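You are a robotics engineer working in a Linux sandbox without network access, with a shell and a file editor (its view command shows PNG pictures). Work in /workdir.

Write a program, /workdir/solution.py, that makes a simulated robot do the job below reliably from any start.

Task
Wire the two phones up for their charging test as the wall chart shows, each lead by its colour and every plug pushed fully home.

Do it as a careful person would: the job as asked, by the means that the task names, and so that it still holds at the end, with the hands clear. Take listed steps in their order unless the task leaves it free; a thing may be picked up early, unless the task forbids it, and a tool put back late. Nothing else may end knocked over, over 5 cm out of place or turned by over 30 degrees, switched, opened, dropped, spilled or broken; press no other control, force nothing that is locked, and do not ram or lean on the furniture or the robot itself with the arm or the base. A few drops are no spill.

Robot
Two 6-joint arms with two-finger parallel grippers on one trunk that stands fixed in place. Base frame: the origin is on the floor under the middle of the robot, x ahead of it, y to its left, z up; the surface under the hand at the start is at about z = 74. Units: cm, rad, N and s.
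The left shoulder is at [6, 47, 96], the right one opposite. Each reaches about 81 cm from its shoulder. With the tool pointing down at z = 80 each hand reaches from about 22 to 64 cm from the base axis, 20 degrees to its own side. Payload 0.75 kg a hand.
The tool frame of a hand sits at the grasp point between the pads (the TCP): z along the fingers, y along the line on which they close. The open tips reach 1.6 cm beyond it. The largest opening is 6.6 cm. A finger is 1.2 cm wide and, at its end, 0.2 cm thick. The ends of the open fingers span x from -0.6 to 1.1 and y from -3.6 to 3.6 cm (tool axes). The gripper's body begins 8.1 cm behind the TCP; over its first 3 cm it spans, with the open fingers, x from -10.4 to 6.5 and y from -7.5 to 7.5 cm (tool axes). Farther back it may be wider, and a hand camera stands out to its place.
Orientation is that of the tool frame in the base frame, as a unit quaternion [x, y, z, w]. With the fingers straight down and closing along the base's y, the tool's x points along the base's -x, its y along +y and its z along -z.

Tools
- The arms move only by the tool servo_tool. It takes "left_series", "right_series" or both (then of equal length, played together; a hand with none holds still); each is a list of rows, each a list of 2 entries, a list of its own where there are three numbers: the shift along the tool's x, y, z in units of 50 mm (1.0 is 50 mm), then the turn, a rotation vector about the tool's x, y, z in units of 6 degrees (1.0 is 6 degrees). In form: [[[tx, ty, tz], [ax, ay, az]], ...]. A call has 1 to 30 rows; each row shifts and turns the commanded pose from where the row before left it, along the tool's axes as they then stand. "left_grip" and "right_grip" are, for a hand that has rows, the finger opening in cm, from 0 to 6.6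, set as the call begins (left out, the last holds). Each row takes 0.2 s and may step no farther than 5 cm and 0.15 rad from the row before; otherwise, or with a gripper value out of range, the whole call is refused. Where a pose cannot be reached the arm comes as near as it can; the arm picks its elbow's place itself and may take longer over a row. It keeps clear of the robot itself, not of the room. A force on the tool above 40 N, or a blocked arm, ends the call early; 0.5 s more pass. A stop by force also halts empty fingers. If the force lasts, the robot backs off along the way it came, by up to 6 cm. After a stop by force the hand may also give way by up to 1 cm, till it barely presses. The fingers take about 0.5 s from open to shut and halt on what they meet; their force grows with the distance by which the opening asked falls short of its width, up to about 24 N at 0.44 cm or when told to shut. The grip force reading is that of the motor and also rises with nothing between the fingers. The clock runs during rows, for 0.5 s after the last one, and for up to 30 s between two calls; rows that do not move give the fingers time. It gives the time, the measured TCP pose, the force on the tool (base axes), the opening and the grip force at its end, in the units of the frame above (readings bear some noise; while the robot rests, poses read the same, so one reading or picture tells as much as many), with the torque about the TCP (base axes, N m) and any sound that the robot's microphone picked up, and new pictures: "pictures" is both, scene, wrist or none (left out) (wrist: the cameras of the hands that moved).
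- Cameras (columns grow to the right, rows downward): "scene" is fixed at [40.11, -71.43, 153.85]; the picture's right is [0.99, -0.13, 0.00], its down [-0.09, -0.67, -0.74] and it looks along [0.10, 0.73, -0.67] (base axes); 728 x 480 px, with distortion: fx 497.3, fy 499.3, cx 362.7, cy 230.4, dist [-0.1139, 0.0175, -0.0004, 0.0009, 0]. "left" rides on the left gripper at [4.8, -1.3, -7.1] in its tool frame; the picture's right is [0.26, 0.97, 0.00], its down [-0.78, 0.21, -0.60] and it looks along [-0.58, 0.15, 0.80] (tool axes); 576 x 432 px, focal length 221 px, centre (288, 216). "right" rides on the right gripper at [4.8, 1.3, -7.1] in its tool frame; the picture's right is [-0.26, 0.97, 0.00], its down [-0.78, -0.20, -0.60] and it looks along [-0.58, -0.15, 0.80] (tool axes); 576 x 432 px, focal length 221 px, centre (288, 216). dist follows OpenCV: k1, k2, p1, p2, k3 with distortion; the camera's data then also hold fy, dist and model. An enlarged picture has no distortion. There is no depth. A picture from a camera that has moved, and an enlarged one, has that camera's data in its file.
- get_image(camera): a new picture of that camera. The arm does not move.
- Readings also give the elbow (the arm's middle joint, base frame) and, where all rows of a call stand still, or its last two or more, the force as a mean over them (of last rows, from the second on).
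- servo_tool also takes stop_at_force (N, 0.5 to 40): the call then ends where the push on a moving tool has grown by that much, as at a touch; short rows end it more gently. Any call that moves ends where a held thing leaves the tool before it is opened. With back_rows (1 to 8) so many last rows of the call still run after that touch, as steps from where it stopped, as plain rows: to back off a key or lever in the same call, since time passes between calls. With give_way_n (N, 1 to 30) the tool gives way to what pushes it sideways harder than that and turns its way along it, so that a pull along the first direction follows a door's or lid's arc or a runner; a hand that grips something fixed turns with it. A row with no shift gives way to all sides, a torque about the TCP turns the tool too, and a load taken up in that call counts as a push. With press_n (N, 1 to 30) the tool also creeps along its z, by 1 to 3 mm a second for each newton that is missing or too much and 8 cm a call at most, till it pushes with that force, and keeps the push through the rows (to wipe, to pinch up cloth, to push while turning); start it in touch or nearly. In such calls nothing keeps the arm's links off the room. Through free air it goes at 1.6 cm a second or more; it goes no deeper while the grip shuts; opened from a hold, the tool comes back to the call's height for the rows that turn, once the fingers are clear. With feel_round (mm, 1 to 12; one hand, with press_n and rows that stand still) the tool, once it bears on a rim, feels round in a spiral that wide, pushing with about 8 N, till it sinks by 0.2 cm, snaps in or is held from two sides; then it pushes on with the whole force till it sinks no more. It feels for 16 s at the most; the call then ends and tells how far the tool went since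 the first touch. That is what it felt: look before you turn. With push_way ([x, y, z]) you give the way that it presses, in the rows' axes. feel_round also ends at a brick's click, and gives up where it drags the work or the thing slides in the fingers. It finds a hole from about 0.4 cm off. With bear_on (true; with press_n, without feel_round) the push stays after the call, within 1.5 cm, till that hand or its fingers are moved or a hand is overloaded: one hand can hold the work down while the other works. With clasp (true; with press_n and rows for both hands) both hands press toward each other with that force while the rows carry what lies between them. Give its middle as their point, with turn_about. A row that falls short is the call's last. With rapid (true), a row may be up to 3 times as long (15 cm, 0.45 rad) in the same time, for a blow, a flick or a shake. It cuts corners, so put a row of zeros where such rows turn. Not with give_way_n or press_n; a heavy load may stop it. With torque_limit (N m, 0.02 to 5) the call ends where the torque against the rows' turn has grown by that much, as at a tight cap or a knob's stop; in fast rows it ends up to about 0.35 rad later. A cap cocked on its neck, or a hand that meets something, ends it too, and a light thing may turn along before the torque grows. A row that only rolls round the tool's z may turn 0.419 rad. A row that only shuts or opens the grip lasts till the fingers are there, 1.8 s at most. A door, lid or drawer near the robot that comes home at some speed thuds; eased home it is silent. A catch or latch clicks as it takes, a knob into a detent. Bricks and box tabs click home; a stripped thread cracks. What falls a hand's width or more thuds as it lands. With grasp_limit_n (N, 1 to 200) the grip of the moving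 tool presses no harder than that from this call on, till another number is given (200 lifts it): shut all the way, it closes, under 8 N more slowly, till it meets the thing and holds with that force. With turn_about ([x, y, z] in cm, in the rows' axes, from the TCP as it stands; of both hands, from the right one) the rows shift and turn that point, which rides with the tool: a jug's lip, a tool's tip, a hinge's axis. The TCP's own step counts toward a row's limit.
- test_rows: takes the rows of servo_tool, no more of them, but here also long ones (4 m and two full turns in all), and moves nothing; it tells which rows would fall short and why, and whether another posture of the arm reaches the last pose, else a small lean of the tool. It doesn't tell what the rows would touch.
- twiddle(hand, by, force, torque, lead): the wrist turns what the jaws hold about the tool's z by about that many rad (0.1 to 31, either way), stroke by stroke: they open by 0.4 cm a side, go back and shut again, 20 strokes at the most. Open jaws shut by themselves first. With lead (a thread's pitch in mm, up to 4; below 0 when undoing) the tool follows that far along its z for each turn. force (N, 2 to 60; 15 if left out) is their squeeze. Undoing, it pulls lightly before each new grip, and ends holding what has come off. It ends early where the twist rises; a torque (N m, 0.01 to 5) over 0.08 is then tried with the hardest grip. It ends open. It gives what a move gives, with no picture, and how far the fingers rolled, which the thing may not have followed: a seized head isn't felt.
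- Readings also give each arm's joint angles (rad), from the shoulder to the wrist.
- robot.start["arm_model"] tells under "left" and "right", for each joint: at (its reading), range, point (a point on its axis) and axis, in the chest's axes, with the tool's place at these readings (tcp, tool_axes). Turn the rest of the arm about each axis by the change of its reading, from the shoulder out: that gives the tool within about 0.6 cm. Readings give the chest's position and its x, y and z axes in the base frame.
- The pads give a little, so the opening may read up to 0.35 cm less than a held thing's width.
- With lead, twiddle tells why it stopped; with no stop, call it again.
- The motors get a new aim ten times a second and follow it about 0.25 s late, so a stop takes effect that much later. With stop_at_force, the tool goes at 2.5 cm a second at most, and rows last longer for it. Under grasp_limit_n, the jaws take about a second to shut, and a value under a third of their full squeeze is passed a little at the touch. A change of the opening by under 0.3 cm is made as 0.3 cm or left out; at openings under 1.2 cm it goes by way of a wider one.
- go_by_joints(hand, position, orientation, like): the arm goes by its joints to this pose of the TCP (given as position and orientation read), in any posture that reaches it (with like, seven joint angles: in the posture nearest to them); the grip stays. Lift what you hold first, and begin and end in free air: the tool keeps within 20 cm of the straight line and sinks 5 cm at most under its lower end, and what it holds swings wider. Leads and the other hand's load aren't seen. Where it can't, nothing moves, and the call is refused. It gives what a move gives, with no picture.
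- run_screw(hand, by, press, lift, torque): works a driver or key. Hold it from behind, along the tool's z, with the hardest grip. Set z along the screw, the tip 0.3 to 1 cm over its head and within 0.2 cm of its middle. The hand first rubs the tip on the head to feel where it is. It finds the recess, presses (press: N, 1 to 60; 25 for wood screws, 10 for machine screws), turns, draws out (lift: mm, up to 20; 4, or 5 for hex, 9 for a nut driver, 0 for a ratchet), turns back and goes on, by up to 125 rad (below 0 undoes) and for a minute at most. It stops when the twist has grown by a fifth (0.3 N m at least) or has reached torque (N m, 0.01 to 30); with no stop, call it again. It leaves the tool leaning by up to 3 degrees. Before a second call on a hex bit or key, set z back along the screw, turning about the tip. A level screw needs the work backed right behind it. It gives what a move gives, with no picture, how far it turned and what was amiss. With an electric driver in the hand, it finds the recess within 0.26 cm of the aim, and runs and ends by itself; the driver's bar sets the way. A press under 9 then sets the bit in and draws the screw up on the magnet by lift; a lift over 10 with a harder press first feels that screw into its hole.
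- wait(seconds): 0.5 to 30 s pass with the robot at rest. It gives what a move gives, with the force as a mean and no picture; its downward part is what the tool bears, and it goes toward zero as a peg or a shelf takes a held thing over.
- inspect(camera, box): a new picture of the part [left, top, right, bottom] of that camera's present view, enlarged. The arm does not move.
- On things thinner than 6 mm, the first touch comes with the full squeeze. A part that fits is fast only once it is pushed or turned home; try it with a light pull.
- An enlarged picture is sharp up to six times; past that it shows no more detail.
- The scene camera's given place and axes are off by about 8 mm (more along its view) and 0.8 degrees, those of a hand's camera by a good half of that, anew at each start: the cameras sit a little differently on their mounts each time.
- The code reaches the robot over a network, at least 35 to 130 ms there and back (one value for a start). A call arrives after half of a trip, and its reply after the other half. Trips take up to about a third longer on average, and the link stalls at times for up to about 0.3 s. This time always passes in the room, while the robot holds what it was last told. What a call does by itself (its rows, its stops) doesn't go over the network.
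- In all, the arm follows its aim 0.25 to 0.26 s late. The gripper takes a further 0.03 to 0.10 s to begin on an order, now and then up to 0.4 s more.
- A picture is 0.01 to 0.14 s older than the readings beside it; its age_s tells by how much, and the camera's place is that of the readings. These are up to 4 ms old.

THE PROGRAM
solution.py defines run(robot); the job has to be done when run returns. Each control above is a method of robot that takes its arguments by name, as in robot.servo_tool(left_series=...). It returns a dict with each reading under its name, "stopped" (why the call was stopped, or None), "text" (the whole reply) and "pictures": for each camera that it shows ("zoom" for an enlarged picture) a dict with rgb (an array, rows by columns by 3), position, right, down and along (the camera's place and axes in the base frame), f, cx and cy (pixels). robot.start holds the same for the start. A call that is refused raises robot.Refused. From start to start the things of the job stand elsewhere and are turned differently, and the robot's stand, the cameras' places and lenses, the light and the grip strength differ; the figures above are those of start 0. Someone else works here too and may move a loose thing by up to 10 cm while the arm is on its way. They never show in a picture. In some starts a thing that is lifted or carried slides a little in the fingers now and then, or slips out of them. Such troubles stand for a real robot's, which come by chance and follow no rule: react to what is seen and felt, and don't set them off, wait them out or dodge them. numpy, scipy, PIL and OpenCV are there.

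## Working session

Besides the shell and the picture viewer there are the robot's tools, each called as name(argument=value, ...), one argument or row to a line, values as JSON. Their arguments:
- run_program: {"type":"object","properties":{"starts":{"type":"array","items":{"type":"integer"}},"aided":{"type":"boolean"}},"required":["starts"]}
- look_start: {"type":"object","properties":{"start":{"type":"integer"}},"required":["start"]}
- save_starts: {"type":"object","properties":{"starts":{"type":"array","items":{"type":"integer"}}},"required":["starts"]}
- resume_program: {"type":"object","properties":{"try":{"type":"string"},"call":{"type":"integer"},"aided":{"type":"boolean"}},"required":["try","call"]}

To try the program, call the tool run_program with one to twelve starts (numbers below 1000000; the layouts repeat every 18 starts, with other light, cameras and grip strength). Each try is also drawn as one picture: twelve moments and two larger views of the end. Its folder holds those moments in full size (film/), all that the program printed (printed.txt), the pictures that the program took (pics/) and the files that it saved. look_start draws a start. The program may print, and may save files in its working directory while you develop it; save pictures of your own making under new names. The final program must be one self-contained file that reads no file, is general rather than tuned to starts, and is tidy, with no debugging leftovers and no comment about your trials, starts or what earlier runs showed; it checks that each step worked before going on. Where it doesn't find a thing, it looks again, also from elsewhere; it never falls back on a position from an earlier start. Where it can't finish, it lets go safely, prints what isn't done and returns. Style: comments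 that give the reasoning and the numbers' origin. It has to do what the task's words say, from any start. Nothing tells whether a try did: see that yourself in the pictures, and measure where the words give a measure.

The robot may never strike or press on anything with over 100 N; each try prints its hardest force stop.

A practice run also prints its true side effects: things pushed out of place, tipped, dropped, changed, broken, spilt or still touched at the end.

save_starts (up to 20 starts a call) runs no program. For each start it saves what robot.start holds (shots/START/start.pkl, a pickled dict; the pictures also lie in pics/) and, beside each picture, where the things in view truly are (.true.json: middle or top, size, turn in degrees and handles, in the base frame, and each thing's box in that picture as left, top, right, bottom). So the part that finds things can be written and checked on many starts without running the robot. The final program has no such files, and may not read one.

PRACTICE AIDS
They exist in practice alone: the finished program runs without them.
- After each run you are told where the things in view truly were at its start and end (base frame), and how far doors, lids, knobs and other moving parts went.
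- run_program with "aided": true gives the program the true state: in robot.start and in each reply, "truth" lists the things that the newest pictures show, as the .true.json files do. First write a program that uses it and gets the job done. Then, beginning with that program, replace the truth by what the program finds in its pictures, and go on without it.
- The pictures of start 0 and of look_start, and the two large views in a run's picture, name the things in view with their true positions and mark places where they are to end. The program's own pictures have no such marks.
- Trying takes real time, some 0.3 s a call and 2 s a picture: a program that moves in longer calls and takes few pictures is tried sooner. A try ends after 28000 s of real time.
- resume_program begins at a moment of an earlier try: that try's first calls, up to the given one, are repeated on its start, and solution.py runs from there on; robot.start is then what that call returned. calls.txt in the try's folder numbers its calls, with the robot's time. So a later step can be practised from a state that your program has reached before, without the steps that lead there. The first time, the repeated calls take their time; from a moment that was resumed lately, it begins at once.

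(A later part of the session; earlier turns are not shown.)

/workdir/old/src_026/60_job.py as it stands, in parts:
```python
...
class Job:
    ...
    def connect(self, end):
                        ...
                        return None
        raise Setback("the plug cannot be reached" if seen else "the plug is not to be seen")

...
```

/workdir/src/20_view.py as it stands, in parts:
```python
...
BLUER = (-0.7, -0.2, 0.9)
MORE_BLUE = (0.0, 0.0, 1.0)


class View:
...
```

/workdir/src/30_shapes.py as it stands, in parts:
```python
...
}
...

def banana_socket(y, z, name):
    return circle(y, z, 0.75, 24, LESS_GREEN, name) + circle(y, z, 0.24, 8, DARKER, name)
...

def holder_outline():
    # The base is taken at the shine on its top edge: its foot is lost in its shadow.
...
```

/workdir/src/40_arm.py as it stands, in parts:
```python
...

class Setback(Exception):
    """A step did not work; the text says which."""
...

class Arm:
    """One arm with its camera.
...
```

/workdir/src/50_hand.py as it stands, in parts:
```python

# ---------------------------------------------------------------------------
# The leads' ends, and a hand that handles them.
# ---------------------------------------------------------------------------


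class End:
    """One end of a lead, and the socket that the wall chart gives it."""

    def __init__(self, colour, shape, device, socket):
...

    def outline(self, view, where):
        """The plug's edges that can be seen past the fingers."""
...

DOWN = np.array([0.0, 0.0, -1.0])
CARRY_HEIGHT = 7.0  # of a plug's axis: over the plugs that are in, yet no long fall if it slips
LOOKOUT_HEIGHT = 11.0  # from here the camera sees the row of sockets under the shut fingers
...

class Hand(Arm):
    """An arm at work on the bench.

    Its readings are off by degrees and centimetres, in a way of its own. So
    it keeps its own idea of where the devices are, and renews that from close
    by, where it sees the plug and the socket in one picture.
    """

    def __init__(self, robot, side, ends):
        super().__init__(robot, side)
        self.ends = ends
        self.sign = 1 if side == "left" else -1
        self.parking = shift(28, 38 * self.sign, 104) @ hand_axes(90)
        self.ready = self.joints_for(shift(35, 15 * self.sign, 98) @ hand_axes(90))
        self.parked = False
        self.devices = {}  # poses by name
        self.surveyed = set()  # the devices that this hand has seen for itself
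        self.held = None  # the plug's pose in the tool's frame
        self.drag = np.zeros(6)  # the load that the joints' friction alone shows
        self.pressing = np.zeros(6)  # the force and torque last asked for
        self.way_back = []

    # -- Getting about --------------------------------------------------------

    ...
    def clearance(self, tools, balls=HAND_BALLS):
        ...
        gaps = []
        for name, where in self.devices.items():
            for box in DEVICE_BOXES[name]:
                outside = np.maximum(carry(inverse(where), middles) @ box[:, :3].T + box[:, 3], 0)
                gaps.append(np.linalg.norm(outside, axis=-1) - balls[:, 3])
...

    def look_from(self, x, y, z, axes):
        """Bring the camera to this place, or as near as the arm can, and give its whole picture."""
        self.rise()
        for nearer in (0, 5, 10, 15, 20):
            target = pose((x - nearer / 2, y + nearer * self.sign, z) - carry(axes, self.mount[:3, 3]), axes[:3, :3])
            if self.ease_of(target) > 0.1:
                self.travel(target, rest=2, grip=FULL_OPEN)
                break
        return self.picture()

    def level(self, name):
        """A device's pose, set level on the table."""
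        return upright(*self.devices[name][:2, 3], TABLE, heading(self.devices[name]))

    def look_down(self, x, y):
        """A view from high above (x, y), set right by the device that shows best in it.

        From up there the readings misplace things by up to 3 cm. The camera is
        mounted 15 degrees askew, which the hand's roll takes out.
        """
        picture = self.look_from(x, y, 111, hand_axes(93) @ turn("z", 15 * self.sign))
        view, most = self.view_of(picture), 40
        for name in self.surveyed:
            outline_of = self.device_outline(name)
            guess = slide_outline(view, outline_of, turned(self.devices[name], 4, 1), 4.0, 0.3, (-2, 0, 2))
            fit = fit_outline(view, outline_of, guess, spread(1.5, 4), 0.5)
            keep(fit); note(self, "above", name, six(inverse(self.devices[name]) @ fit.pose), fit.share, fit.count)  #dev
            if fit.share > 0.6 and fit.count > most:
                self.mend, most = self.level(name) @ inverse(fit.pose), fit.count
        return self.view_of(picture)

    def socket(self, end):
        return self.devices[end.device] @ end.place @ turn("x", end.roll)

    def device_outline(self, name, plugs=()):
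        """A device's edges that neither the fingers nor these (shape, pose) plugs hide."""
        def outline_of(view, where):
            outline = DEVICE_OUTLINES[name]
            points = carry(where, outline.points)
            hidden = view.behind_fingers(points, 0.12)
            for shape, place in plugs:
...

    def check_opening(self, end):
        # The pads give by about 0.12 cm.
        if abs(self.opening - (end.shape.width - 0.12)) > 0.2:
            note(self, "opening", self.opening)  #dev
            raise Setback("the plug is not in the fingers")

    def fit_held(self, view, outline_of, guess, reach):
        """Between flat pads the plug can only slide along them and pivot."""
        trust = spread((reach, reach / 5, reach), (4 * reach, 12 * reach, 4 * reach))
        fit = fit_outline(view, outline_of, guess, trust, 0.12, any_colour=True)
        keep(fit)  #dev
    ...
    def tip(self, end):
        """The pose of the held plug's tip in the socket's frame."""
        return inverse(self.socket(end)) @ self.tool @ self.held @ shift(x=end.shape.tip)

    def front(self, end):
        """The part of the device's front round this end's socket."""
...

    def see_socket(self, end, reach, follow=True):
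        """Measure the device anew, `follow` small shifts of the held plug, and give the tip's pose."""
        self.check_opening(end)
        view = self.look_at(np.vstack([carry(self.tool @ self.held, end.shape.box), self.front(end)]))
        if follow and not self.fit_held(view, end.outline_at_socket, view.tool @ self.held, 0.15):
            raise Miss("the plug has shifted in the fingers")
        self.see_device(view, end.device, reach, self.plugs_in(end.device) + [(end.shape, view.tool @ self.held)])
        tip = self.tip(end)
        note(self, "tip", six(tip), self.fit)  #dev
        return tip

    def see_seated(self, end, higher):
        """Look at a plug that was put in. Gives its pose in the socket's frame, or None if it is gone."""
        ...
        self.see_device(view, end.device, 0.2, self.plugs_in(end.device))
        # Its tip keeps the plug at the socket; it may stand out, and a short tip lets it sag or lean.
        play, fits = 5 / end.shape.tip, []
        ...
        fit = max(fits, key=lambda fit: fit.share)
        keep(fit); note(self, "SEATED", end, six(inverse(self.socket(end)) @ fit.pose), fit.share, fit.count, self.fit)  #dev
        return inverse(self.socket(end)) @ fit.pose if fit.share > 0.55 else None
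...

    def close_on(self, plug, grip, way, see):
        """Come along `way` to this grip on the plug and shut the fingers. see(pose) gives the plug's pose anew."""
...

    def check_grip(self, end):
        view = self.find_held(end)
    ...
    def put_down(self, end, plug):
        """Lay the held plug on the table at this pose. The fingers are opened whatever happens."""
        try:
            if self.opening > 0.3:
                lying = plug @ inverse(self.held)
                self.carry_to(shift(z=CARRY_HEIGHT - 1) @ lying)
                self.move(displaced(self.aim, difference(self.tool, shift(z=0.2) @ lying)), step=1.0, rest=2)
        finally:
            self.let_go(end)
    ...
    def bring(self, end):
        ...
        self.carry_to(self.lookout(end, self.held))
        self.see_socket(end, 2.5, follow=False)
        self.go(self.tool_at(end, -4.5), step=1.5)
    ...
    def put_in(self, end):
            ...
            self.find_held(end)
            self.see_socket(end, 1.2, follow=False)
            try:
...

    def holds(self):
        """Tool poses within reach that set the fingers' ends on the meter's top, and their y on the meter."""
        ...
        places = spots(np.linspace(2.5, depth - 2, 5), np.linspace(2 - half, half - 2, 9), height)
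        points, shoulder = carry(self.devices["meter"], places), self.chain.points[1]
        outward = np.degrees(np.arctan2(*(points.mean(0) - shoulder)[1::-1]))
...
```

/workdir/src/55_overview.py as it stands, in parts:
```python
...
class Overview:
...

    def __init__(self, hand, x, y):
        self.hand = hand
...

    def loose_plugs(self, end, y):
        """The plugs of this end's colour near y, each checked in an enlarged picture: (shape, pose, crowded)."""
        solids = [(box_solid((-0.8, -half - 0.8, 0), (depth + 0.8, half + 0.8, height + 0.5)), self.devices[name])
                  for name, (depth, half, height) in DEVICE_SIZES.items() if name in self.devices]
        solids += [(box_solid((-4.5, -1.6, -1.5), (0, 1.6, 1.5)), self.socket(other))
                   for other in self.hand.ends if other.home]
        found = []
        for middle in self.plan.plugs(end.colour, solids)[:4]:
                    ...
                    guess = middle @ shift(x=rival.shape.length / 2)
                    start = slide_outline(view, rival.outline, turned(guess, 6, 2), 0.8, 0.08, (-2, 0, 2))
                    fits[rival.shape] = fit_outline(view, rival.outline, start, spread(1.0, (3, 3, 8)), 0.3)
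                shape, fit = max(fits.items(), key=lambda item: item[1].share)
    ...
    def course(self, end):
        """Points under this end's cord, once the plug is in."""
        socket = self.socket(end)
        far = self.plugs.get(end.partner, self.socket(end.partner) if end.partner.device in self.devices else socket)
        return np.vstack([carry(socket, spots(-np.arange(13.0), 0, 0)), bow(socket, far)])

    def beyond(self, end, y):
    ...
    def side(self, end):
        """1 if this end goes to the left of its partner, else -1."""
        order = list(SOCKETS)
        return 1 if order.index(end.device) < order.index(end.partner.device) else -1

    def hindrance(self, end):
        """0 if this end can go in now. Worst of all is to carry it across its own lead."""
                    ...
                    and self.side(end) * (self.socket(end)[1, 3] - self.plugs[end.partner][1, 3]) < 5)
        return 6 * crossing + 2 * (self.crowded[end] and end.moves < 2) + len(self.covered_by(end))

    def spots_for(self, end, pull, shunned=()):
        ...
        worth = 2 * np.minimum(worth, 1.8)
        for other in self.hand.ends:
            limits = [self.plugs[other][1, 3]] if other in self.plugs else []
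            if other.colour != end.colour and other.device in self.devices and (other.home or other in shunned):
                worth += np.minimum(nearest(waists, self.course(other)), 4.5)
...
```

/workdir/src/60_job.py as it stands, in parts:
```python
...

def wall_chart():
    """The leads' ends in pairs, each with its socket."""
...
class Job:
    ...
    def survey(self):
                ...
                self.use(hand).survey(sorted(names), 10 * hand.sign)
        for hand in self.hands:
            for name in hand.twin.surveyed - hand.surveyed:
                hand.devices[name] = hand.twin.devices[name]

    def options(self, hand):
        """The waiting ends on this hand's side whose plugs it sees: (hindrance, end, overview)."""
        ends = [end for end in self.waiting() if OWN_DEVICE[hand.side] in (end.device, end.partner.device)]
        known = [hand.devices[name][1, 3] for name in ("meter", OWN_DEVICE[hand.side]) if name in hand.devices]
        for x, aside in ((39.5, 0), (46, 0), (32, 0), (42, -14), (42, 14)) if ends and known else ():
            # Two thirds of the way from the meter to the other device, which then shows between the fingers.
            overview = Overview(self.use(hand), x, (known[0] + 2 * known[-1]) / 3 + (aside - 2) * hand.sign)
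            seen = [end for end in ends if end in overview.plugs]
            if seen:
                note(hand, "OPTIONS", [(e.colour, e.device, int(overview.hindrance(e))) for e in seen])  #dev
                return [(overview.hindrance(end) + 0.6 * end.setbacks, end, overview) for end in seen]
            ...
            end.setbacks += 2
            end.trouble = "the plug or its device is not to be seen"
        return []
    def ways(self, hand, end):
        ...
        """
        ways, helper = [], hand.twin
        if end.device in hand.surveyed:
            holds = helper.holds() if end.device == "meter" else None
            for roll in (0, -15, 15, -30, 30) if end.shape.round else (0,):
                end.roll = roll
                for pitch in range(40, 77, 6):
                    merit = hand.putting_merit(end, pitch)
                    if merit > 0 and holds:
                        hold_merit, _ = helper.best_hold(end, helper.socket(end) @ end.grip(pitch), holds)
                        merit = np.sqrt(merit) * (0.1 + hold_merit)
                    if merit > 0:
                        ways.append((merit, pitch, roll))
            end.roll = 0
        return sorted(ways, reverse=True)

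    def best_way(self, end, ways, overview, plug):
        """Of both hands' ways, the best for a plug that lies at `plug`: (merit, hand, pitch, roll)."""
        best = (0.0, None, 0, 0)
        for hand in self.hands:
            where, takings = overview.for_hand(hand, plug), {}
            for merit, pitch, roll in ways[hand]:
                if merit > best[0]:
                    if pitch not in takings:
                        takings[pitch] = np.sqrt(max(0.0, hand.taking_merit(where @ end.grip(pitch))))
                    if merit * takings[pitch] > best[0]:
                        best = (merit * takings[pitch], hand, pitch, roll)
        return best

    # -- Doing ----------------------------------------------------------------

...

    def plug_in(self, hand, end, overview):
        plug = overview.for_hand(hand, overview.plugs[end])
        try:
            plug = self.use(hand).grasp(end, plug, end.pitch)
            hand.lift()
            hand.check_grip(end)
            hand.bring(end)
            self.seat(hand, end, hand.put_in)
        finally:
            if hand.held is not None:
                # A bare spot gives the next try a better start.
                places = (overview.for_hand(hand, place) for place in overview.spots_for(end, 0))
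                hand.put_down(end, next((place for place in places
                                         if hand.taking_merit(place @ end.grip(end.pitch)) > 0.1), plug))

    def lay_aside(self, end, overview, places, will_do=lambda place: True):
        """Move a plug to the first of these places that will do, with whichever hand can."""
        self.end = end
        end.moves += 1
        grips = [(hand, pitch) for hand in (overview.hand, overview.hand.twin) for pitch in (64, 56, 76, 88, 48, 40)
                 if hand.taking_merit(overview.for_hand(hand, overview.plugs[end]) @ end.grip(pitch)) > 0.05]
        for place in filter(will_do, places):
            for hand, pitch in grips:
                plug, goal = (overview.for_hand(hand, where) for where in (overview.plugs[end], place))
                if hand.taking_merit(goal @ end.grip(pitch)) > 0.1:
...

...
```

```bash
cd /workdir && cat > /tmp/e2.py <<'EOF'
exec(open('/workdir/tools/ed.py').read())
# ---- shapes: labels and the meter's sides
between(S,'def banana_socket','def holder_outline','''# The upright strokes of the word over each socket, by their y from its middle. Close by, a finger may hide
# the socket itself, and then they alone tell where the device is sideways.
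STROKES = {"MINUS": (1.40, 0.86, 0.60, 0.34, -0.09, -0.35, -0.78), "PLUS": (1.16, 0.52, -0.06, -0.49),
           "OUT A": (1.39, 0.89, 0.64, 0.20, -0.23), "OUT B": (1.41, 0.91, 0.65, 0.22, -0.21, -0.89)}


def socket_outline(name, y, z):
    outline = (rectangle(y, z, 1.33, 0.57, (8, 4), DARKER, name) if name.startswith("OUT")
               else circle(y, z, 0.75, 24, LESS_GREEN, name) + circle(y, z, 0.24, 8, DARKER, name))
    return sum((rectangle(y + stroke, z + 1.335, 0.13, 0.2, (0, 2), DARKER, "print") for stroke in STROKES[name]),
               outline)


def meter_outline():
    outline = line((0.1, 10, 0.55), (0.1, -10, 0.55), 30, MORE_RED, "case")
    outline += line((0.1, 9.94, 9), (0.1, 9.94, 1), 8, YELLOWER, "case")
    outline += line((0.1, -9.94, 1), (0.1, -9.94, 9), 8, YELLOWER, "case")
    for name, (y, z) in SOCKETS["meter"].items():
        outline += socket_outline(name, y, z)
    for y in (4.3, -4.3):
        outline += rectangle(y, 7.34, 7.6, 1.82, (12, 4), DARKER, "display")
    return outline


def supply_outline():
    corners = [(0, 6.1, 14.8), (0, 6.1, 0.6), (0, -6.1, 0.6), (0, -6.1, 14.8)]
    outline = rectangle(0, 9.8, 10.0, 2.0, (12, 4), DARKER, "display")
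    outline += rectangle(0, 12.32, 10.0, 2.2, (12, 4), DARKER, "display")
    for start, end in zip(corners, corners[1:]):
        outline += line(start, end, 20, BRIGHTER, "case")
    for name, (y, z) in SOCKETS["supply"].items():
        outline += socket_outline(name, y, z)
    return outline


''')
sub(V,"MORE_BLUE = (0.0, 0.0, 1.0)\n","MORE_BLUE = (0.0, 0.0, 1.0)\nYELLOWER = (0.6, 0.2, -0.8)\n")
# the two exceptions move before their first user
s=open(A).read(); i=s.index('class Setback'); j=s.index('class Arm:'); exc=s[i:j]; open(A,'w').write(s[:i]+s[j:])

h=open(H).read()
end_cls=h[h.index('    def outline(self, view, where):'):h.index('DOWN = np.array')]
open('/workdir/src/38_bench.py','w').write('''

# ---------------------------------------------------------------------------
# The devices and the leads' ends.
# ---------------------------------------------------------------------------


'''+exc+'''class Device:
    """A device, with the pose at which it was last seen."""

    def __init__(self, name):
        self.name, self.pose = name, None
        self.sure = False  # it has been seen since anything last went amiss
        self.ends = []

    def level(self):
        self.pose = upright(*self.pose[:2, 3], TABLE, heading(self.pose))

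    def edges(self, *plugs):
        """Gives outline_of(view, pose): what the fingers, its own plugs and these (shape, pose) do not hide."""
        plugs += tuple((end.shape, end.socket()) for end in self.ends if end.home)

        def outline_of(view, where):
            outline = DEVICE_OUTLINES[self.name]
            points = carry(where, outline.points)
            # A printed stroke has to be three pixels wide to show two edges.
            hidden = (outline.parts == "print") & (view.f / np.linalg.norm(points - view.eye, axis=1) < 22)
            hidden |= view.behind_fingers(points, 0.04)
            for shape, place in plugs:
                for solid in (*shape.solids.values(), shape.cord()):
                    hidden |= view.behind(points, solid, place, 0.08)
            return outline[~hidden]
        return outline_of

    def spot(self, view):
        """Seek the device all over a whole picture. True if it is found."""
        edges = self.edges()
        # The supply's front is narrow, so its colours tell little of how it is turned.
        guesses = turned(rough_device(view, self.name), *((6, 4) if self.name == "supply" else (4, 3)))
        # The distance is the least sure, so the fit is begun from several.
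        starts = [slide_outline(view, edges, guesses, 2.1, 0.3, [depth]) for depth in (0, -1.5, 1.5, -3, 3, 4.5)]
        fit = max((fit_outline(view, edges, start, spread(1.5, (4, 4, 5)), 0.5) for start in starts),
                  key=lambda fit: fit.share)
        keep(fit); note(None, "spot", self.name, six(fit.pose), fit.share, fit.count)  #dev
        found = fit.share > 0.58 and fit.count > 65
        if found:
            self.pose, self.sure = fit.pose, True
        return found

    def renew(self, view, reach, *plugs):
        """Measure the pose anew in a close view; it is known to `reach` cm. True if the view shows enough for that."""
        edges = self.edges(*plugs)
        start = slide_outline(view, edges, turned(self.pose, 3, reach > 1.5), reach, reach / 10,
                              np.linspace(-reach, reach, 5))
        fit = fit_outline(view, edges, self.pose, spread(reach, 0.5 + reach), max(0.15, reach / 4), start=start)
        keep(fit); self.fit = (round(fit.share, 2), fit.count)  #dev
        if fit.share > 0.55 and fit.count >= 8:
            self.pose = fit.pose
            return True
        if fit.count > 30 * fit.share or reach > 1.5:
            note(None, "socket lost", fit.share, fit.count)  #dev
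            raise Setback("the device is not where it was")
        return False


class End:
    """One end of a lead, and the socket that the wall chart gives it."""

    def __init__(self, colour, shape, device, label):
        self.colour, self.shape, self.device, self.label = colour, shape, device, label
        device.ends.append(self)
        self.place = shift(0, *SOCKETS[device.name][label])
        self.partner = None  # the lead's other end
        self.wing = 1 if shape is BANANA else -1  # its lead hangs to the left of the meter's middle, or to the right
        self.roll = 0  # degrees: a round pin goes in at any roll, which frees the hand to lean sideways
        self.hand, self.pitch = None, None  # how it was put in
        self.home = False
        self.snagged = False  # the last grip on it caught another cord as well
        self.moves, self.setbacks = 0, 0
        self.trouble = "it was not tried"

    def __str__(self):
        return f"{self.colour} {self.shape.name} plug into {self.device.name} {self.label}"

    def socket(self):
        """The plug's pose when it is home."""
        return self.device.pose @ self.place @ turn("x", self.roll)

    def front(self):
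        """The part of the device's front round the socket."""
        return carry(self.device.pose @ self.place, spots(0, (-8, 8), (-3.8, 3.0)))

'''+end_cls.rstrip()+'\n')
between(H,'# ---------------------------------------------------------------------------\n# The leads','DOWN = np.array','''
# ---------------------------------------------------------------------------
# A hand at work.
# ---------------------------------------------------------------------------

''')
between(H,'class Hand(Arm):','    # -- Getting about','''class Hand(Arm):
    """An arm at work on the bench.

    Its readings stay some millimetres off, differently in each posture. So the
    last steps are steered by close views that hold both the plug and its goal.
    """

    def __init__(self, robot, side, devices):
        super().__init__(robot, side)
        self.find_mount(robot.start["pictures"][side])
        self.devices = devices
        self.sign = 1 if side == "left" else -1
        self.parking = shift(28, 38 * self.sign, 104) @ hand_axes(90)
        self.ready = self.joints_for(shift(35, 15 * self.sign, 98) @ hand_axes(90))
        self.parked = False
        self.held = None  # the plug's pose in the tool's frame
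        self.drag = np.zeros(6)  # the load that the joints' friction alone shows
        self.pressing = np.zeros(6)  # the force and torque last asked for
        self.way_back = []

''')
sub(H,'''        for name, where in self.devices.items():
            for box in DEVICE_BOXES[name]:
                outside = np.maximum(carry(inverse(where), middles)''','''        for device in self.devices:
            for box in DEVICE_BOXES[device.name]:
                outside = np.maximum(carry(inverse(device.pose), middles)''')
between(H,'    def look_from(','    def check_opening','''    def look_from(self, x, y, z, axes):
        """Bring the camera to this place, or as near as the arm can, and give its whole view."""
        self.rise()
        for nearer in (0, 5, 10, 15, 20):
            target = pose((x - nearer / 2, y + nearer * self.sign, z) - carry(axes, self.mount[:3, 3]), axes[:3, :3])
            if self.ease_of(target) > 0.1:
                self.travel(target, rest=2, grip=FULL_OPEN)
                break
        return self.look()

    def look_down(self, x, y):
        """A view from high above (x, y). The camera is mounted 15 degrees askew, which the hand's roll takes out."""
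        return self.look_from(x, y, 111, hand_axes(93) @ turn("z", 15 * self.sign))

    def survey(self, devices):
        """Find these devices, looking at their fronts from the likeliest place first and then from elsewhere."""
        for y in (10, 24, -4, 36, -16):
            missing = [device for device in devices if not device.sure]
            if missing:
                view = self.look_from(29, y * self.sign, 101, hand_axes(58 if y < 15 else 68))
                for device in missing:
                    device.spot(view)

    def sight(self, device, pitch, yaw, roll):
        """Measure a device with the hand turned by these angles to its front, 26 cm off, where nothing is in the way.

        Gives the joints' readings and the device's pose in the tool's frame, or None.
        """
        device.level()
        facing = device.pose @ shift(z=4) @ turn("z", yaw * self.sign)
        eye = carry(facing @ turn("y", pitch - 10), (-26, 0, 0))
        axes = pose(axes=facing[:3, :3]) @ hand_axes(pitch) @ turn("z", roll * self.sign)
        if device.spot(self.look_from(*eye, axes)):
            view = self.look_at(carry(device.pose, DEVICE_OUTLINES[device.name].points), 1.0)
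            if device.renew(view, 0.8):
                return self.told, self.angles, inverse(view.tool) @ device.pose
        return None

    def see_plug(self, end, guess, reach):
        """Look closely for a plug that lies within `reach` cm of `guess`, and give its pose."""
        view = self.look_at(carry(guess, end.shape.box), reach + 0.2)
        start = slide_outline(view, end.outline, turned(guess, 8, 1), reach, reach / 14, (-0.7, 0, 0.7))
        # It lies flat on the table, unless a cord lifts one end.
        fit = fit_outline(view, end.outline, guess, spread((reach, reach, 0.5), (2.5, 2.5, 8)), 0.3, start=start)
        fit = fit_outline(view, end.outline, fit.pose, spread(0.3, (1, 1, 3)), 0.06, any_colour=True)
        keep(fit); note(self, "plug", six(fit.pose), "off", (fit.pose - guess)[:3, 3], fit.share, fit.count)  #dev
        if fit.share < 0.55 or fit.count < 25:
            raise Setback("the plug is not where it was")
        return fit.pose

''')
between(H,'    def check_opening','    def fit_held','''    def check_opening(self, end):
        # The pads give by about 0.12 cm. A cord that is caught as well adds 0.2 cm or more.
        excess = self.opening - (end.shape.width - 0.12)
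        end.snagged = excess > 0.12
        if end.snagged or excess < -0.25:
            note(self, "opening", self.opening)  #dev
            self.let_go(end)
            raise Setback("a cord is caught in the fingers" if end.snagged else "the plug is not in the fingers")

''')
between(H,'    def front(self, end):','    def see_socket','')
h=open(H).read()
h=h.replace("self.socket(end)","end.socket()").replace("self.front(end)","end.front()")
open(H,'w').write(h)
sub(H,"        self.see_device(view, end.device, reach, self.plugs_in(end.device) + [(end.shape, view.tool @ self.held)])\n","        end.device.renew(view, reach, (end.shape, view.tool @ self.held))\n")
sub(H,'note(self, "tip", six(tip), self.fit)','note(self, "tip", six(tip), end.device.fit)')
between(H,'    def see_seated','        # Its tip keeps','''    def see_seated(self, end, nearer):
        """Look at a plug that was put in. Gives its pose in the socket's frame, or None if it is gone."""
        self.rise()
        lookout = shift(x=nearer) @ self.lookout(end, inverse(end.grip(end.pitch)))
        self.go(shift(z=3) @ lookout, lookout, rest=2, grip=FULL_OPEN)
        end.device.renew(self.look_at(end.front(), 1.5), 2.0)
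        view = self.look_at(carry(end.socket(), end.shape.box), 2.5)
        end.device.renew(view, 0.2)
''')
sub(H,"fit.share, fit.count, self.fit)  #dev","fit.share, fit.count, end.device.fit)  #dev")
between(H,'    def close_on(','    def check_grip','''    def close_on(self, end, plug, grip, way, see, leeway=0.3):
        """Come along `way` to this grip, its height right to `leeway` cm, and shut the fingers.

        see(pose) gives the plug's pose anew.
        """
        aim = pose(-2.2 * way) @ plug @ grip
        for attempt in range(5):
            if not self.arrive(aim, way, 3.0):
                raise Setback("the arm was held up on its way to the plug")
            plug = see(plug)
            ahead, aside, above = carry(inverse(plug) @ self.tool, FINGER_NEAR) - carry(grip, FINGER_NEAR)
            note(self, "take", np.array([ahead, aside, above]), six(inverse(plug) @ self.tool @ inverse(grip)), self.load[:3])  #dev
            # More than 8 N upward is the table, or a cord under the fingers: it is no use to aim lower.
            down = self.load[2] > 8
            if attempt and abs(ahead) < 0.33 and abs(aside) < 0.5 and (abs(above) < leeway or down and above < 0.55):
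                break
            # Aimed a little low, as the table stops the fingers at the right height.
            aim = displaced(self.aim, difference(self.tool, shift(z=above + 0.15 if down else -leeway / 3) @ plug @ grip))
        self.held = inverse(self.tool) @ plug
        self.held[1, 3] = 0
        if self.load[2] > 11:
            # Fingers that press hard on the mat stick to it as they shut.
            self.move(self.sprung(self.aim, self.load * (1 - 7 / self.load[2])), rest=1)
        if not self.play([], grip=0, rest=5):
            self.play([], grip=0, rest=5)
        self.check_opening(end)
        return plug

    def grasp(self, end, plug, pitch, high=False):
        """Take hold of the plug that was seen lying at `plug`. Gives the pose where it was.

        With a `high` grip the fingers' ends pass over a cord, 0.4 cm thick, that lies beside it.
        """
        grip = shift(z=0.48 * high) @ end.grip(pitch)
        hover = self.hover(plug @ grip)
        self.rise()
        self.go(shift(z=8) @ hover, hover, rest=2, grip=end.shape.width + 1.8)
        return self.close_on(end, self.see_plug(end, plug, 2.2), grip, DOWN,
                             lambda last: self.see_plug(end, last, 0.8), 0.1 if high else 0.3)

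    def grasp_at_socket(self, end, depth):
        """Take hold of a plug whose shoulder is at this depth. Set by the socket, the fingers square the plug."""
        def see(_):
            end.device.renew(self.look_at(end.front()), 1.0)
            return end.socket() @ shift(x=depth)
        grip = end.grip(end.pitch)
        self.play([], grip=end.shape.width + 2.4, rest=2)
        # From behind, which keeps the fingers off the supply's knobs.
        self.close_on(end, end.socket() @ shift(x=depth), grip, (end.socket() @ grip)[:3, 2], see)

''')
sub(H,'''        """Lay the held plug on the table at this pose. The fingers are opened whatever happens."""
        try:
            if self.opening > 0.3:
                lying = plug @ inverse(self.held)
                self.carry_to(shift(z=CARRY_HEIGHT - 1) @ lying)
                self.move(displaced(self.aim, difference(self.tool, shift(z=0.2) @ lying)), step=1.0, rest=2)
''','''        """Lay the held plug on the table at this pose. The fingers are opened whatever happens."""
        try:
            if self.opening > 0.3:
                lying = plug @ inverse(self.held)
                self.carry_to(shift(z=CARRY_HEIGHT - 1) @ lying)
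                self.move(displaced(self.aim, difference(self.tool, shift(z=0.2) @ lying)), step=1.0, rest=2)
''')
sub(H,"self.see_socket(end, 2.5, follow=False)","self.see_socket(end, 2.0, follow=False)")
sub(H,"self.see_socket(end, 1.2, follow=False)","self.see_socket(end, 0.8, follow=False)")
sub(H,'''    def holds(self):''','''    def holds(self, meter):''')
sub(H,'carry(self.devices["meter"], places)','carry(meter.pose, places)')
EOF
python3 /tmp/e2.py; grep -n "self.held\b" src/50_hand.py | wc -l; sed -n '/def seat/,/def lay_aside/p' src/60_job.py | head -5
```

```text
20
    def seat(self, hand, end, push):
        """Run `push` on the held plug, with the other hand on the meter if it goes there, and let go."""
        helper, hold = hand.twin, None
        if end.device == "meter":
            _, hold = helper.best_hold(end, helper.socket(end) @ inverse(hand.held), helper.holds())
```

```bash
cd /workdir && cat > /tmp/op.py <<'EOF'
import sys; sys.path.insert(0,'tools'); from lg import load
import glob
for d in sorted(glob.glob('runs/02[678]_*')):
    L=load(d); out=[]
    for n,name,kw,r in L:
        for s in ('left','right'):
            if name=='servo_tool' and kw.get(s+'_grip')==0 and len(kw[s+'_series'])==5: out.append(round(r[s+'_grip_width'],2))
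    print(d[5:],sorted(out))
EOF
python3 /tmp/op.py
```

```text
026_start0 [1.0, 1.0, 1.0, 1.0, 1.04, 1.2, 1.2, 1.2, 1.2, 1.6, 1.6, 1.6, 1.6, 1.62, 1.98]
027_start0 [1.0, 1.0, 1.0, 1.0, 1.0, 1.0, 1.0, 1.0, 1.0, 1.2, 1.2, 1.2, 1.6, 1.6, 1.6, 1.6]
027_start1 [0.99, 0.99, 0.99, 1.03, 1.18, 1.18, 1.18, 1.18, 1.18, 1.22, 1.33, 1.6, 1.6, 1.6, 1.6, 1.6, 1.6, 1.75]
027_start14 [0.99, 0.99, 0.99, 0.99, 0.99, 0.99, 1.01, 1.22, 1.22, 1.61, 1.61, 1.61, 1.61, 1.61]
027_start5 [1.0, 1.0, 1.0, 1.0, 1.0, 1.01, 1.2, 1.2, 1.2, 1.59, 1.59, 1.61, 1.62, 1.62]
028_start13 [0.99, 0.99, 0.99, 1.17, 1.2, 1.59, 1.61, 1.61, 1.66, 1.77]
028_start19 [0.99, 0.99, 1.0, 1.0, 1.0, 1.0, 1.0, 1.0, 1.0, 1.0, 1.0, 1.0, 1.0, 1.0, 1.0, 1.19, 1.19, 1.2, 1.22, 1.59, 1.59, 1.59, 1.6]
028_start4 [0.0, 0.0, 0.99, 0.99, 0.99, 0.99, 0.99, 0.99, 0.99, 0.99, 0.99, 0.99, 0.99, 0.99, 0.99, 0.99, 0.99, 1.18, 1.18, 1.22, 1.57, 1.57, 1.6, 1.6, 1.6, 1.6, 1.66]
028_start7 [0.99, 0.99, 0.99, 0.99, 1.18, 1.18, 1.18, 1.57, 1.57, 1.6, 1.6]
```

```bash
cd /workdir && cat > /tmp/op.py <<'EOF'
import sys; sys.path.insert(0,'tools'); from lg import load
import glob
for d in sorted(glob.glob('runs/02[678]_*')):
    L=load(d); out=[]
    for n,name,kw,r in L:
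        for s in ('left','right'):
            if name=='servo_tool' and kw.get(s+'_grip')==0 and len(kw[s+'_series'])==5:
                o=r[s+'_grip_width']
                if min(abs(o-x) for x in (1.0,1.2,1.6))>0.025 and o>0.2: out.append((n,[round(L[k][3][s+'_grip_width'],2) for k in range(n,n+5) if s+'_grip_width' in L[k][3]]))
    print(d[5:],out)
EOF
python3 /tmp/op.py
```

```text
026_start0 [(317, [1.98, 2.0, 2.0, 2.08, 2.9]), (391, [1.04, 1.0, 1.0])]
027_start0 []
027_start1 [(23, [1.33, 1.33, 1.33, 1.33]), (237, [1.03, 0.99, 0.99, 0.99]), (447, [1.75, 1.75, 1.75, 1.75, 1.71])]
027_start14 []
027_start5 []
028_start13 [(27, [1.77, 1.77, 1.77, 1.75, 1.75]), (286, [1.66, 1.63, 1.63, 1.63, 4.14]), (427, [1.17, 1.17, 1.17, 1.17])]
028_start19 []
028_start4 [(130, [1.57, 1.57, 1.57, 1.57, 1.57]), (727, [1.66, 1.63, 1.63, 1.63, 1.63]), (839, [1.57, 1.57, 1.57, 1.57])]
028_start7 [(26, [1.57, 1.57, 1.57, 1.57, 1.57]), (300, [1.57, 1.57, 1.57, 1.57])]
```

```bash
cd /workdir && cat > /tmp/e3.py <<'EOF'
exec(open('/workdir/tools/ed.py').read())
between(H,'    def check_opening','    def fit_held','''    def check_opening(self, end):
        if abs(self.opening + PAD_GIVE - end.shape.width) > 0.2:
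            note(self, "opening", self.opening)  #dev
            raise Setback("the plug is not in the fingers")

''')
sub(H,'''        self.check_opening(end)
        return plug
''','''        # A cord that is caught as well, if only in the plug's rounded corner, adds 0.05 cm or more.
        excess = self.opening + PAD_GIVE - end.shape.width
        end.snagged = excess > 0.045
        if end.snagged or excess < -0.2:
            note(self, "opening", self.opening)  #dev
            self.let_go(end)
            raise Setback("a cord is caught in the fingers" if end.snagged else "the fingers have missed the plug")
        return plug
''')
sub(H,"CARRY_HEIGHT = 7.0","PAD_GIVE = 0.1  # by so much the opening reads less than a held plug's width\nCARRY_HEIGHT = 7.0")

# ---- overview
between(O,'    def __init__(self, hand, x, y):','    def loose_plugs','''    def __init__(self, hand, ends, x, y):
        self.hand, self.ends = hand, ends
        self.plan = Plan(hand.look_down(x, y))
        self.plugs = {}  # poses by end
        self.crowded = {}  # by end: is another cord in the fingers' way?
        for colour in sorted({end.colour for end in ends if not end.home}):
            loose = sorted((end for end in ends if end.colour == colour and not end.home),
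                           key=lambda end: end.socket()[1, 3])
            found = self.loose_plugs(loose[0], y)
            for rank, end in enumerate(loose):
                fitting = sorted((plug for plug in found if plug[0] is end.shape), key=lambda plug: plug[1][1, 3])
                if fitting:
                    # Of two banana plugs the left one goes to the left socket, so the lead isn't twisted.
                    _, self.plugs[end], self.crowded[end] = (
                        fitting[rank] if len(fitting) == len(loose) == 2
                        else min(fitting, key=lambda plug: abs(plug[1][1, 3] - end.socket()[1, 3])))

''')
between(O,'        solids = [(box_solid((-0.8','        found = []','''        solids = [(box_solid((-4.5, -1.6, -1.5), (0, 1.6, 1.5)), other.socket()) for other in self.ends if other.home]
        for device in self.hand.devices:
            depth, half, height = DEVICE_SIZES[device.name]
            solids.append((box_solid((-0.8, -half - 0.8, 0), (depth + 0.8, half + 0.8, height + 0.5)), device.pose))
''')
sub(O,"0.8, 0.08, (-2, 0, 2))\n                    fits[rival.shape] = fit_outline(view, rival.outline, start, spread(1.0, (3, 3, 8)), 0.3)",
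      "0.8, 0.08, (-1, 0, 1))\n                    fits[rival.shape] = fit_outline(view, rival.outline, start, spread(0.7, (3, 3, 8)), 0.3)")
sub(O,'''        socket = self.socket(end)
        far = self.plugs.get(end.partner, self.socket(end.partner) if end.partner.device in self.devices else socket)
        return np.vstack([carry(socket, spots(-np.arange(13.0), 0, 0)), bow(socket, far)])
''','''        far = self.plugs.get(end.partner, end.partner.socket())
        return np.vstack([carry(end.socket(), spots(-np.arange(13.0), 0, 0)), bow(end.socket(), far)])
''')
sub(O,'''        order = list(SOCKETS)
        return 1 if order.index(end.device) < order.index(end.partner.device) else -1
''','''        return 1 if end.socket()[1, 3] > end.partner.socket()[1, 3] else -1
''')
sub(O,"for other in self.hand.ends:","for other in self.ends:")
sub(O," and other.device in self.devices and "," and ")
s=open(O).read(); s=s.replace("self.socket(end)","end.socket()").replace("self.socket(other)","other.socket()"); open(O,'w').write(s)
sub(O,"        return 6 * crossing + 2 * (self.crowded[end] and end.moves < 2) + len(self.covered_by(end))","        return 6 * crossing + 2 * self.hemmed_in(end) + len(self.covered_by(end))")
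sub(O,"    def hindrance(self, end):",'''    def hemmed_in(self, end):
        """Should this plug first be taken away from another cord? After two moves only a caught cord counts."""
        return end.snagged or self.crowded[end] and end.moves < 2

    def hindrance(self, end):''')

# ---- job
between(J,'def wall_chart():','    def options(self','''def wall_chart(supply, meter, holder):
    """The leads' ends in pairs, each with its socket."""
    ends = [End("red", BANANA, meter, "PLUS"), End("red", BANANA, supply, "PLUS"),
            End("black", BANANA, supply, "MINUS"), End("black", BANANA, meter, "MINUS"),
            End("blue", WIDE, meter, "OUT B"), End("blue", SMALL, holder, "blue phone"),
            End("white", WIDE, meter, "OUT A"), End("white", SMALL, holder, "white phone")]
    for index, end in enumerate(ends):
        end.partner = ends[index ^ 1]
    return ends


def fit_offsets(hands, devices, sightings):
    """Set the joints' offsets and the devices' poses so that the sightings agree. Gives how far each still misses.

    The joints read up to 6 degrees wrong, which puts the hand up to 4 cm off.
    But the devices stand still and level on the table, whichever hand sees
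    them from wherever. A sighting is (hand, device, told pose, joint readings,
    device's pose in the tool's frame), and should be good to 0.2 cm and 0.7 degrees.
    """
    def misses(values):
        for hand, offsets in zip(hands, values[:12].reshape(2, 6)):
            hand.set_offsets(offsets)
        for device, (x, y, degrees) in zip(devices, values[12:].reshape(-1, 3)):
            device.pose = upright(x, y, TABLE, degrees)
        return np.array([twist(inverse(device.pose @ middle) @ told @ hand.chain.slant(angles) @ seen @ middle)
                         for hand, device, told, angles, seen in sightings]) / spread(0.2, 0.7)

    middle = shift(z=4)
    first = np.r_[np.zeros(12), np.ravel([(*device.pose[:2, 3], heading(device.pose)) for device in devices])]
    best = least_squares(lambda values: np.r_[values[:12] / np.radians(3), misses(values).ravel()], first,
                         loss="soft_l1", x_scale="jac").x
    return np.abs(misses(best)).max(1)


# The hand's (pitch, yaw, roll) in degrees for sighting the meter and its own device, spread over those of the work.
METER_SIGHTS = ((48, -20, 0), (72, 0, 0), (58, 15, -25), (60, -25, 30))
OWN_SIGHTS = ((46, 0, 0), (64, -20, 20))
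MOST_SETBACKS = 6


class Job:
    def __init__(self, robot):
        self.devices = supply, self.meter, holder = [Device(name) for name in ("supply", "meter", "holder")]
        self.ends = wall_chart(*self.devices)
        self.hands = left, right = [Hand(robot, side, self.devices) for side in ("left", "right")]
        left.twin, right.twin = right, left
        # Each hand watches over the leads between the meter and the device on its own side.
        self.own = {left: supply, right: holder}
        self.watcher = right  # the hand on whose side the work goes on
        self.calibrated = False
        self.end = None  # the end in hand

    def use(self, hand):
        """Only one arm moves about over the bench at a time."""
        hand.twin.park()
        hand.parked = False
        return hand

    def waiting(self):
        return [end for end in self.ends if not end.home and end.setbacks < MOST_SETBACKS]

    # -- Finding --------------------------------------------------------------

    def calibrate(self):
        """Find the devices and the arms' offsets, and once more if the sightings do not agree."""
        for _ in range(2):
            sightings = []
            for hand in self.hands:
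                self.use(hand).survey([self.meter, self.own[hand]])
                for device, sights in ((self.meter, METER_SIGHTS), (self.own[hand], OWN_SIGHTS)):
                    seen = [hand.sight(device, *angles) for angles in sights if device.sure]
                    sightings += [(hand, device, *sighting) for sighting in seen if sighting]
            self.survey()
            note_sightings(self, sightings)  #dev
            if all(sum(sighting[0] is hand for sighting in sightings) >= 3 for hand in self.hands):
                misses = fit_offsets(self.hands, self.devices, sightings)
                note(None, "CALIBRATED", misses, *(np.degrees(hand.chain.offsets) for hand in self.hands), *(six(d.pose) for d in self.devices))  #dev
                self.calibrated = np.percentile(misses, 80) < 3.5
                if self.calibrated:
                    return
        raise Setback("the devices cannot be made out well enough")

    def survey(self):
        """Find the devices that are in doubt. What the nearer hand cannot find, the other looks for."""
        for anything in (False, True):
            for hand in (self.watcher, self.watcher.twin):
                missing = [device for device in self.devices
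                           if not device.sure and (anything or device in (self.meter, self.own[hand]))]
                if missing:
                    self.use(hand).survey(missing)
        for device in self.devices:
            if device.pose is None:
                raise Setback(f"the {device.name} is not to be seen")
            device.level()
            device.sure = True

    # -- Choosing -------------------------------------------------------------

''')
between(J,'    def options(self','            seen = [end for','''    def options(self, hand):
        """The waiting ends on this hand's side whose plugs it sees: (hindrance, end, overview)."""
        ends = [end for end in self.waiting() if self.own[hand] in (end.device, end.partner.device)]
        middle = (self.meter.pose[1, 3] + self.own[hand].pose[1, 3]) / 2
        for x, aside in ((39.5, 0), (46, 0), (32, 0), (42, -14), (42, 14)) if ends else ():
            overview = Overview(self.use(hand), self.ends, x, middle + aside * hand.sign)
''')
sub(J,"(e.colour, e.device, int","(e.colour, e.device.name, int")
sub(J,'"the plug or its device is not to be seen"','"the plug is not to be seen"')
between(J,'        ways, helper = [], hand.twin','    # -- Doing','''        ways, helper = [], hand.twin
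        holds = helper.holds(self.meter) if end.device is self.meter else None
        for end.roll in (0, -15, 15, -30, 30) if end.shape.round else (0,):
            for pitch in range(40, 77, 6):
                merit = hand.putting_merit(end, pitch)
                if merit > 0 and holds:
                    hold_merit, _ = helper.best_hold(end, end.socket() @ end.grip(pitch), holds)
                    merit = np.sqrt(merit) * (0.1 + hold_merit)
                if merit > 0:
                    ways.append((merit, pitch, end.roll))
        end.roll = 0
        return sorted(ways, reverse=True)

    def best_way(self, end, ways, plug):
        """Of both hands' ways, the best for a plug that lies at `plug`: (merit, hand, pitch, roll)."""
        best = (0.0, None, 0, 0)
        for hand in self.hands:
            takings = {}
            for merit, pitch, roll in ways[hand]:
                if merit > best[0]:
                    if pitch not in takings:
                        takings[pitch] = np.sqrt(max(0.0, hand.taking_merit(plug @ end.grip(pitch))))
                    if merit * takings[pitch] > best[0]:
                        best = (merit * takings[pitch], hand, pitch, roll)
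        return best

''')
sub(J,'''        if end.device == "meter":
            _, hold = helper.best_hold(end, helper.socket(end) @ inverse(hand.held), helper.holds())''','''        if end.device is self.meter:
            _, hold = helper.best_hold(end, end.socket() @ inverse(hand.held), helper.holds(self.meter))''')
between(J,'    def plug_in(','    def connect(','''    def plug_in(self, hand, end, overview):
        plug = overview.plugs[end]
        try:
            plug = self.use(hand).grasp(end, plug, end.pitch)
            hand.lift()
            hand.check_grip(end)
            hand.bring(end)
            self.seat(hand, end, hand.put_in)
        finally:
            if hand.held is not None:
                # A bare spot gives the next try a better start.
                hand.put_down(end, next((place for place in overview.spots_for(end, 0)
                                         if hand.taking_merit(place @ end.grip(end.pitch)) > 0.1), plug))

    def lay_aside(self, end, overview, places, will_do=lambda place: True):
        """Move a plug to the first of these places that will do, with whichever hand can."""
        self.end, plug = end, overview.plugs[end]
        end.moves += 1
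        # Upright fingers have their whole ends at one height, which a high grip needs.
        high = overview.crowded[end] or end.snagged
        pitches = (82, 72, 90, 64, 56, 48, 40) if high else (64, 56, 76, 88, 48, 40)
        grips = [(hand, pitch) for hand in (overview.hand, overview.hand.twin) for pitch in pitches
                 if hand.taking_merit(plug @ end.grip(pitch)) > 0.05]
        for place in filter(will_do, places):
            for hand, pitch in grips:
                if hand.taking_merit(place @ end.grip(pitch)) > 0.1:
                    note(hand, "ASIDE", end, six(plug), six(place), pitch, high)  #dev
                    try:
                        self.use(hand).grasp(end, plug, pitch, high)
                        hand.lift(3.0 if high else 0.0)
                    finally:
                        if hand.held is not None:
                            hand.put_down(end, place)
                    return
        raise Setback("the plug cannot be reached")

''')
sub(J,"if overview.crowded[end] and end.moves < 2:","if overview.hemmed_in(end):")
sub(J,"self.best_way(end, ways, overview, overview.plugs[end])","self.best_way(end, ways, overview.plugs[end])")
sub(J,"self.best_way(end, ways, overview, plug)","self.best_way(end, ways, plug)")
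sub(J,'''        self.survey()
        options = []''','''        if not self.calibrated:
            self.calibrate()
        self.survey()
        options = []''')
sub(J,"(hand.see_seated(end, higher) for higher in (0, 3))","(hand.see_seated(end, nearer) for nearer in (0, 3))")
sub(J,"hand.level(end.device) @ shift(-8","end.device.pose @ shift(-8")
sub(J,'''            for hand in self.hands:
                hand.surveyed.clear()
''','''            for device in self.devices:
                device.sure = False
''')
sub(J,"end.hand.socket(end)[1, 3]","end.socket()[1, 3]")

# ---- dev
D='/workdir/tools/dev.py'
sub(D,"    print(arm.robot.n,arm.side[0].upper(),","    print(ROBOT.n if ROBOT else 0,arm.side[0].upper() if arm else '-',")
sub(D,"LOGF=None\n","LOGF=None; ROBOT=None\n")
sub(D,"        self.r=robot; self.start","        global ROBOT; ROBOT=self\n        self.r=robot; self.start")
between(D,"    pickle.dump((n,[{k:v","def resume_job",'''    pickle.dump((n,[dict({k:v for k,v in h.__dict__.items() if k not in('robot','chain','reply','twin','devices')},offsets=h.chain.offsets) for h in JOB.hands],
        [(e.home,e.roll,e.hand and e.hand.side,e.pitch,e.moves,e.snagged) for e in JOB.ends],[(d.pose,d.sure) for d in JOB.devices]),STATEF); STATEF.flush()
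def set_state(job,st):
    hs,es,ds=st
    for h,s in zip(job.hands,hs): h.__dict__.update(s); h.chain.offsets=s['offsets']
    for e,o in zip(job.ends,es): e.home,e.roll,side,e.pitch,e.moves,e.snagged=o; e.hand=side and job.hands[side=='right']
    for d,o in zip(job.devices,ds): d.pose,d.sure=o
    job.calibrated=True
def note_sightings(job,sightings):
    pickle.dump([(h.side,d.name,*r) for h,d,*r in sightings],open('sightings.pkl','wb'))
''')
between(D,"        n,hs,homes=pickle.load(f)","    return robot,job",'''        n,*st=pickle.load(f)
        if n==call: break
    set_state(job,st)
    for h in job.hands: h.read(now)
''')
sub('/workdir/tools/off.py',"n,hs,es=pickle.load(f); ST[n]=(hs,es)","n,*st=pickle.load(f); ST[n]=st")
EOF
python3 /tmp/e3.py && bash tools/build.sh && bash tools/final.sh /tmp/f.py; cat tools/lint.py
```

```text
undefined set()
unused [] []
attrs never read set()
self-attrs undefined set()
long [1286]
"""poor man's lint: undefined / unused global names, long lines"""
import ast,sys,builtins
src=open(sys.argv[1]).read(); T=ast.parse(src)
defs=set(dir(builtins)); 
for n in ast.walk(T):
    if isinstance(n,(ast.FunctionDef,ast.ClassDef)): defs.add(n.name)
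    elif isinstance(n,ast.Name) and isinstance(n.ctx,ast.Store): defs.add(n.id)
    elif isinstance(n,ast.arg): defs.add(n.arg)
    elif isinstance(n,(ast.Import,ast.ImportFrom)): defs|={(a.asname or a.name).split('.')[0] for a in n.names}
    elif isinstance(n,ast.ExceptHandler) and n.name: defs.add(n.name)
used={n.id for n in ast.walk(T) if isinstance(n,ast.Name) and isinstance(n.ctx,ast.Load)}; attrs={n.attr for n in ast.walk(T) if isinstance(n,ast.Attribute) and isinstance(n.ctx,ast.Load)}
print('undefined',used-defs)
print('unused',[n.name for n in ast.walk(T) if isinstance(n,(ast.FunctionDef,ast.ClassDef)) and n.name not in used|attrs and not n.name.startswith('__')],[t.id for n in T.body if isinstance(n,ast.Assign) for t in ast.walk(n.targets[0]) if isinstance(t,ast.Name) and t.id not in used])
print('attrs never read',{n.attr for n in ast.walk(T) if isinstance(n,ast.Attribute) and isinstance(n.ctx,ast.Store)}-attrs)
have={n.attr for n in ast.walk(T) if isinstance(n,ast.Attribute) and isinstance(n.ctx,ast.Store)}|defs
print('self-attrs undefined',{n.attr for n in ast.walk(T) if isinstance(n,ast.Attribute) and isinstance(n.value,ast.Name) and n.value.id in('self','hand','end','overview','helper','fit','view','other')}-have)
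for f in ast.walk(T):
    if isinstance(f,ast.FunctionDef):
        u={n.id for n in ast.walk(f) if isinstance(n,ast.Name) and isinstance(n.ctx,ast.Load)}
        un=({n.id for n in ast.walk(f) if isinstance(n,ast.Name) and isinstance(n.ctx,ast.Store)}|{a.arg for a in f.args.args})-u-{'_','self'}
        if un: print(' unused in',f.name,un)
print('long',[i+1 for i,l in enumerate(src.split('\n')) if len(l)>120 and '#dev' not in l])
```

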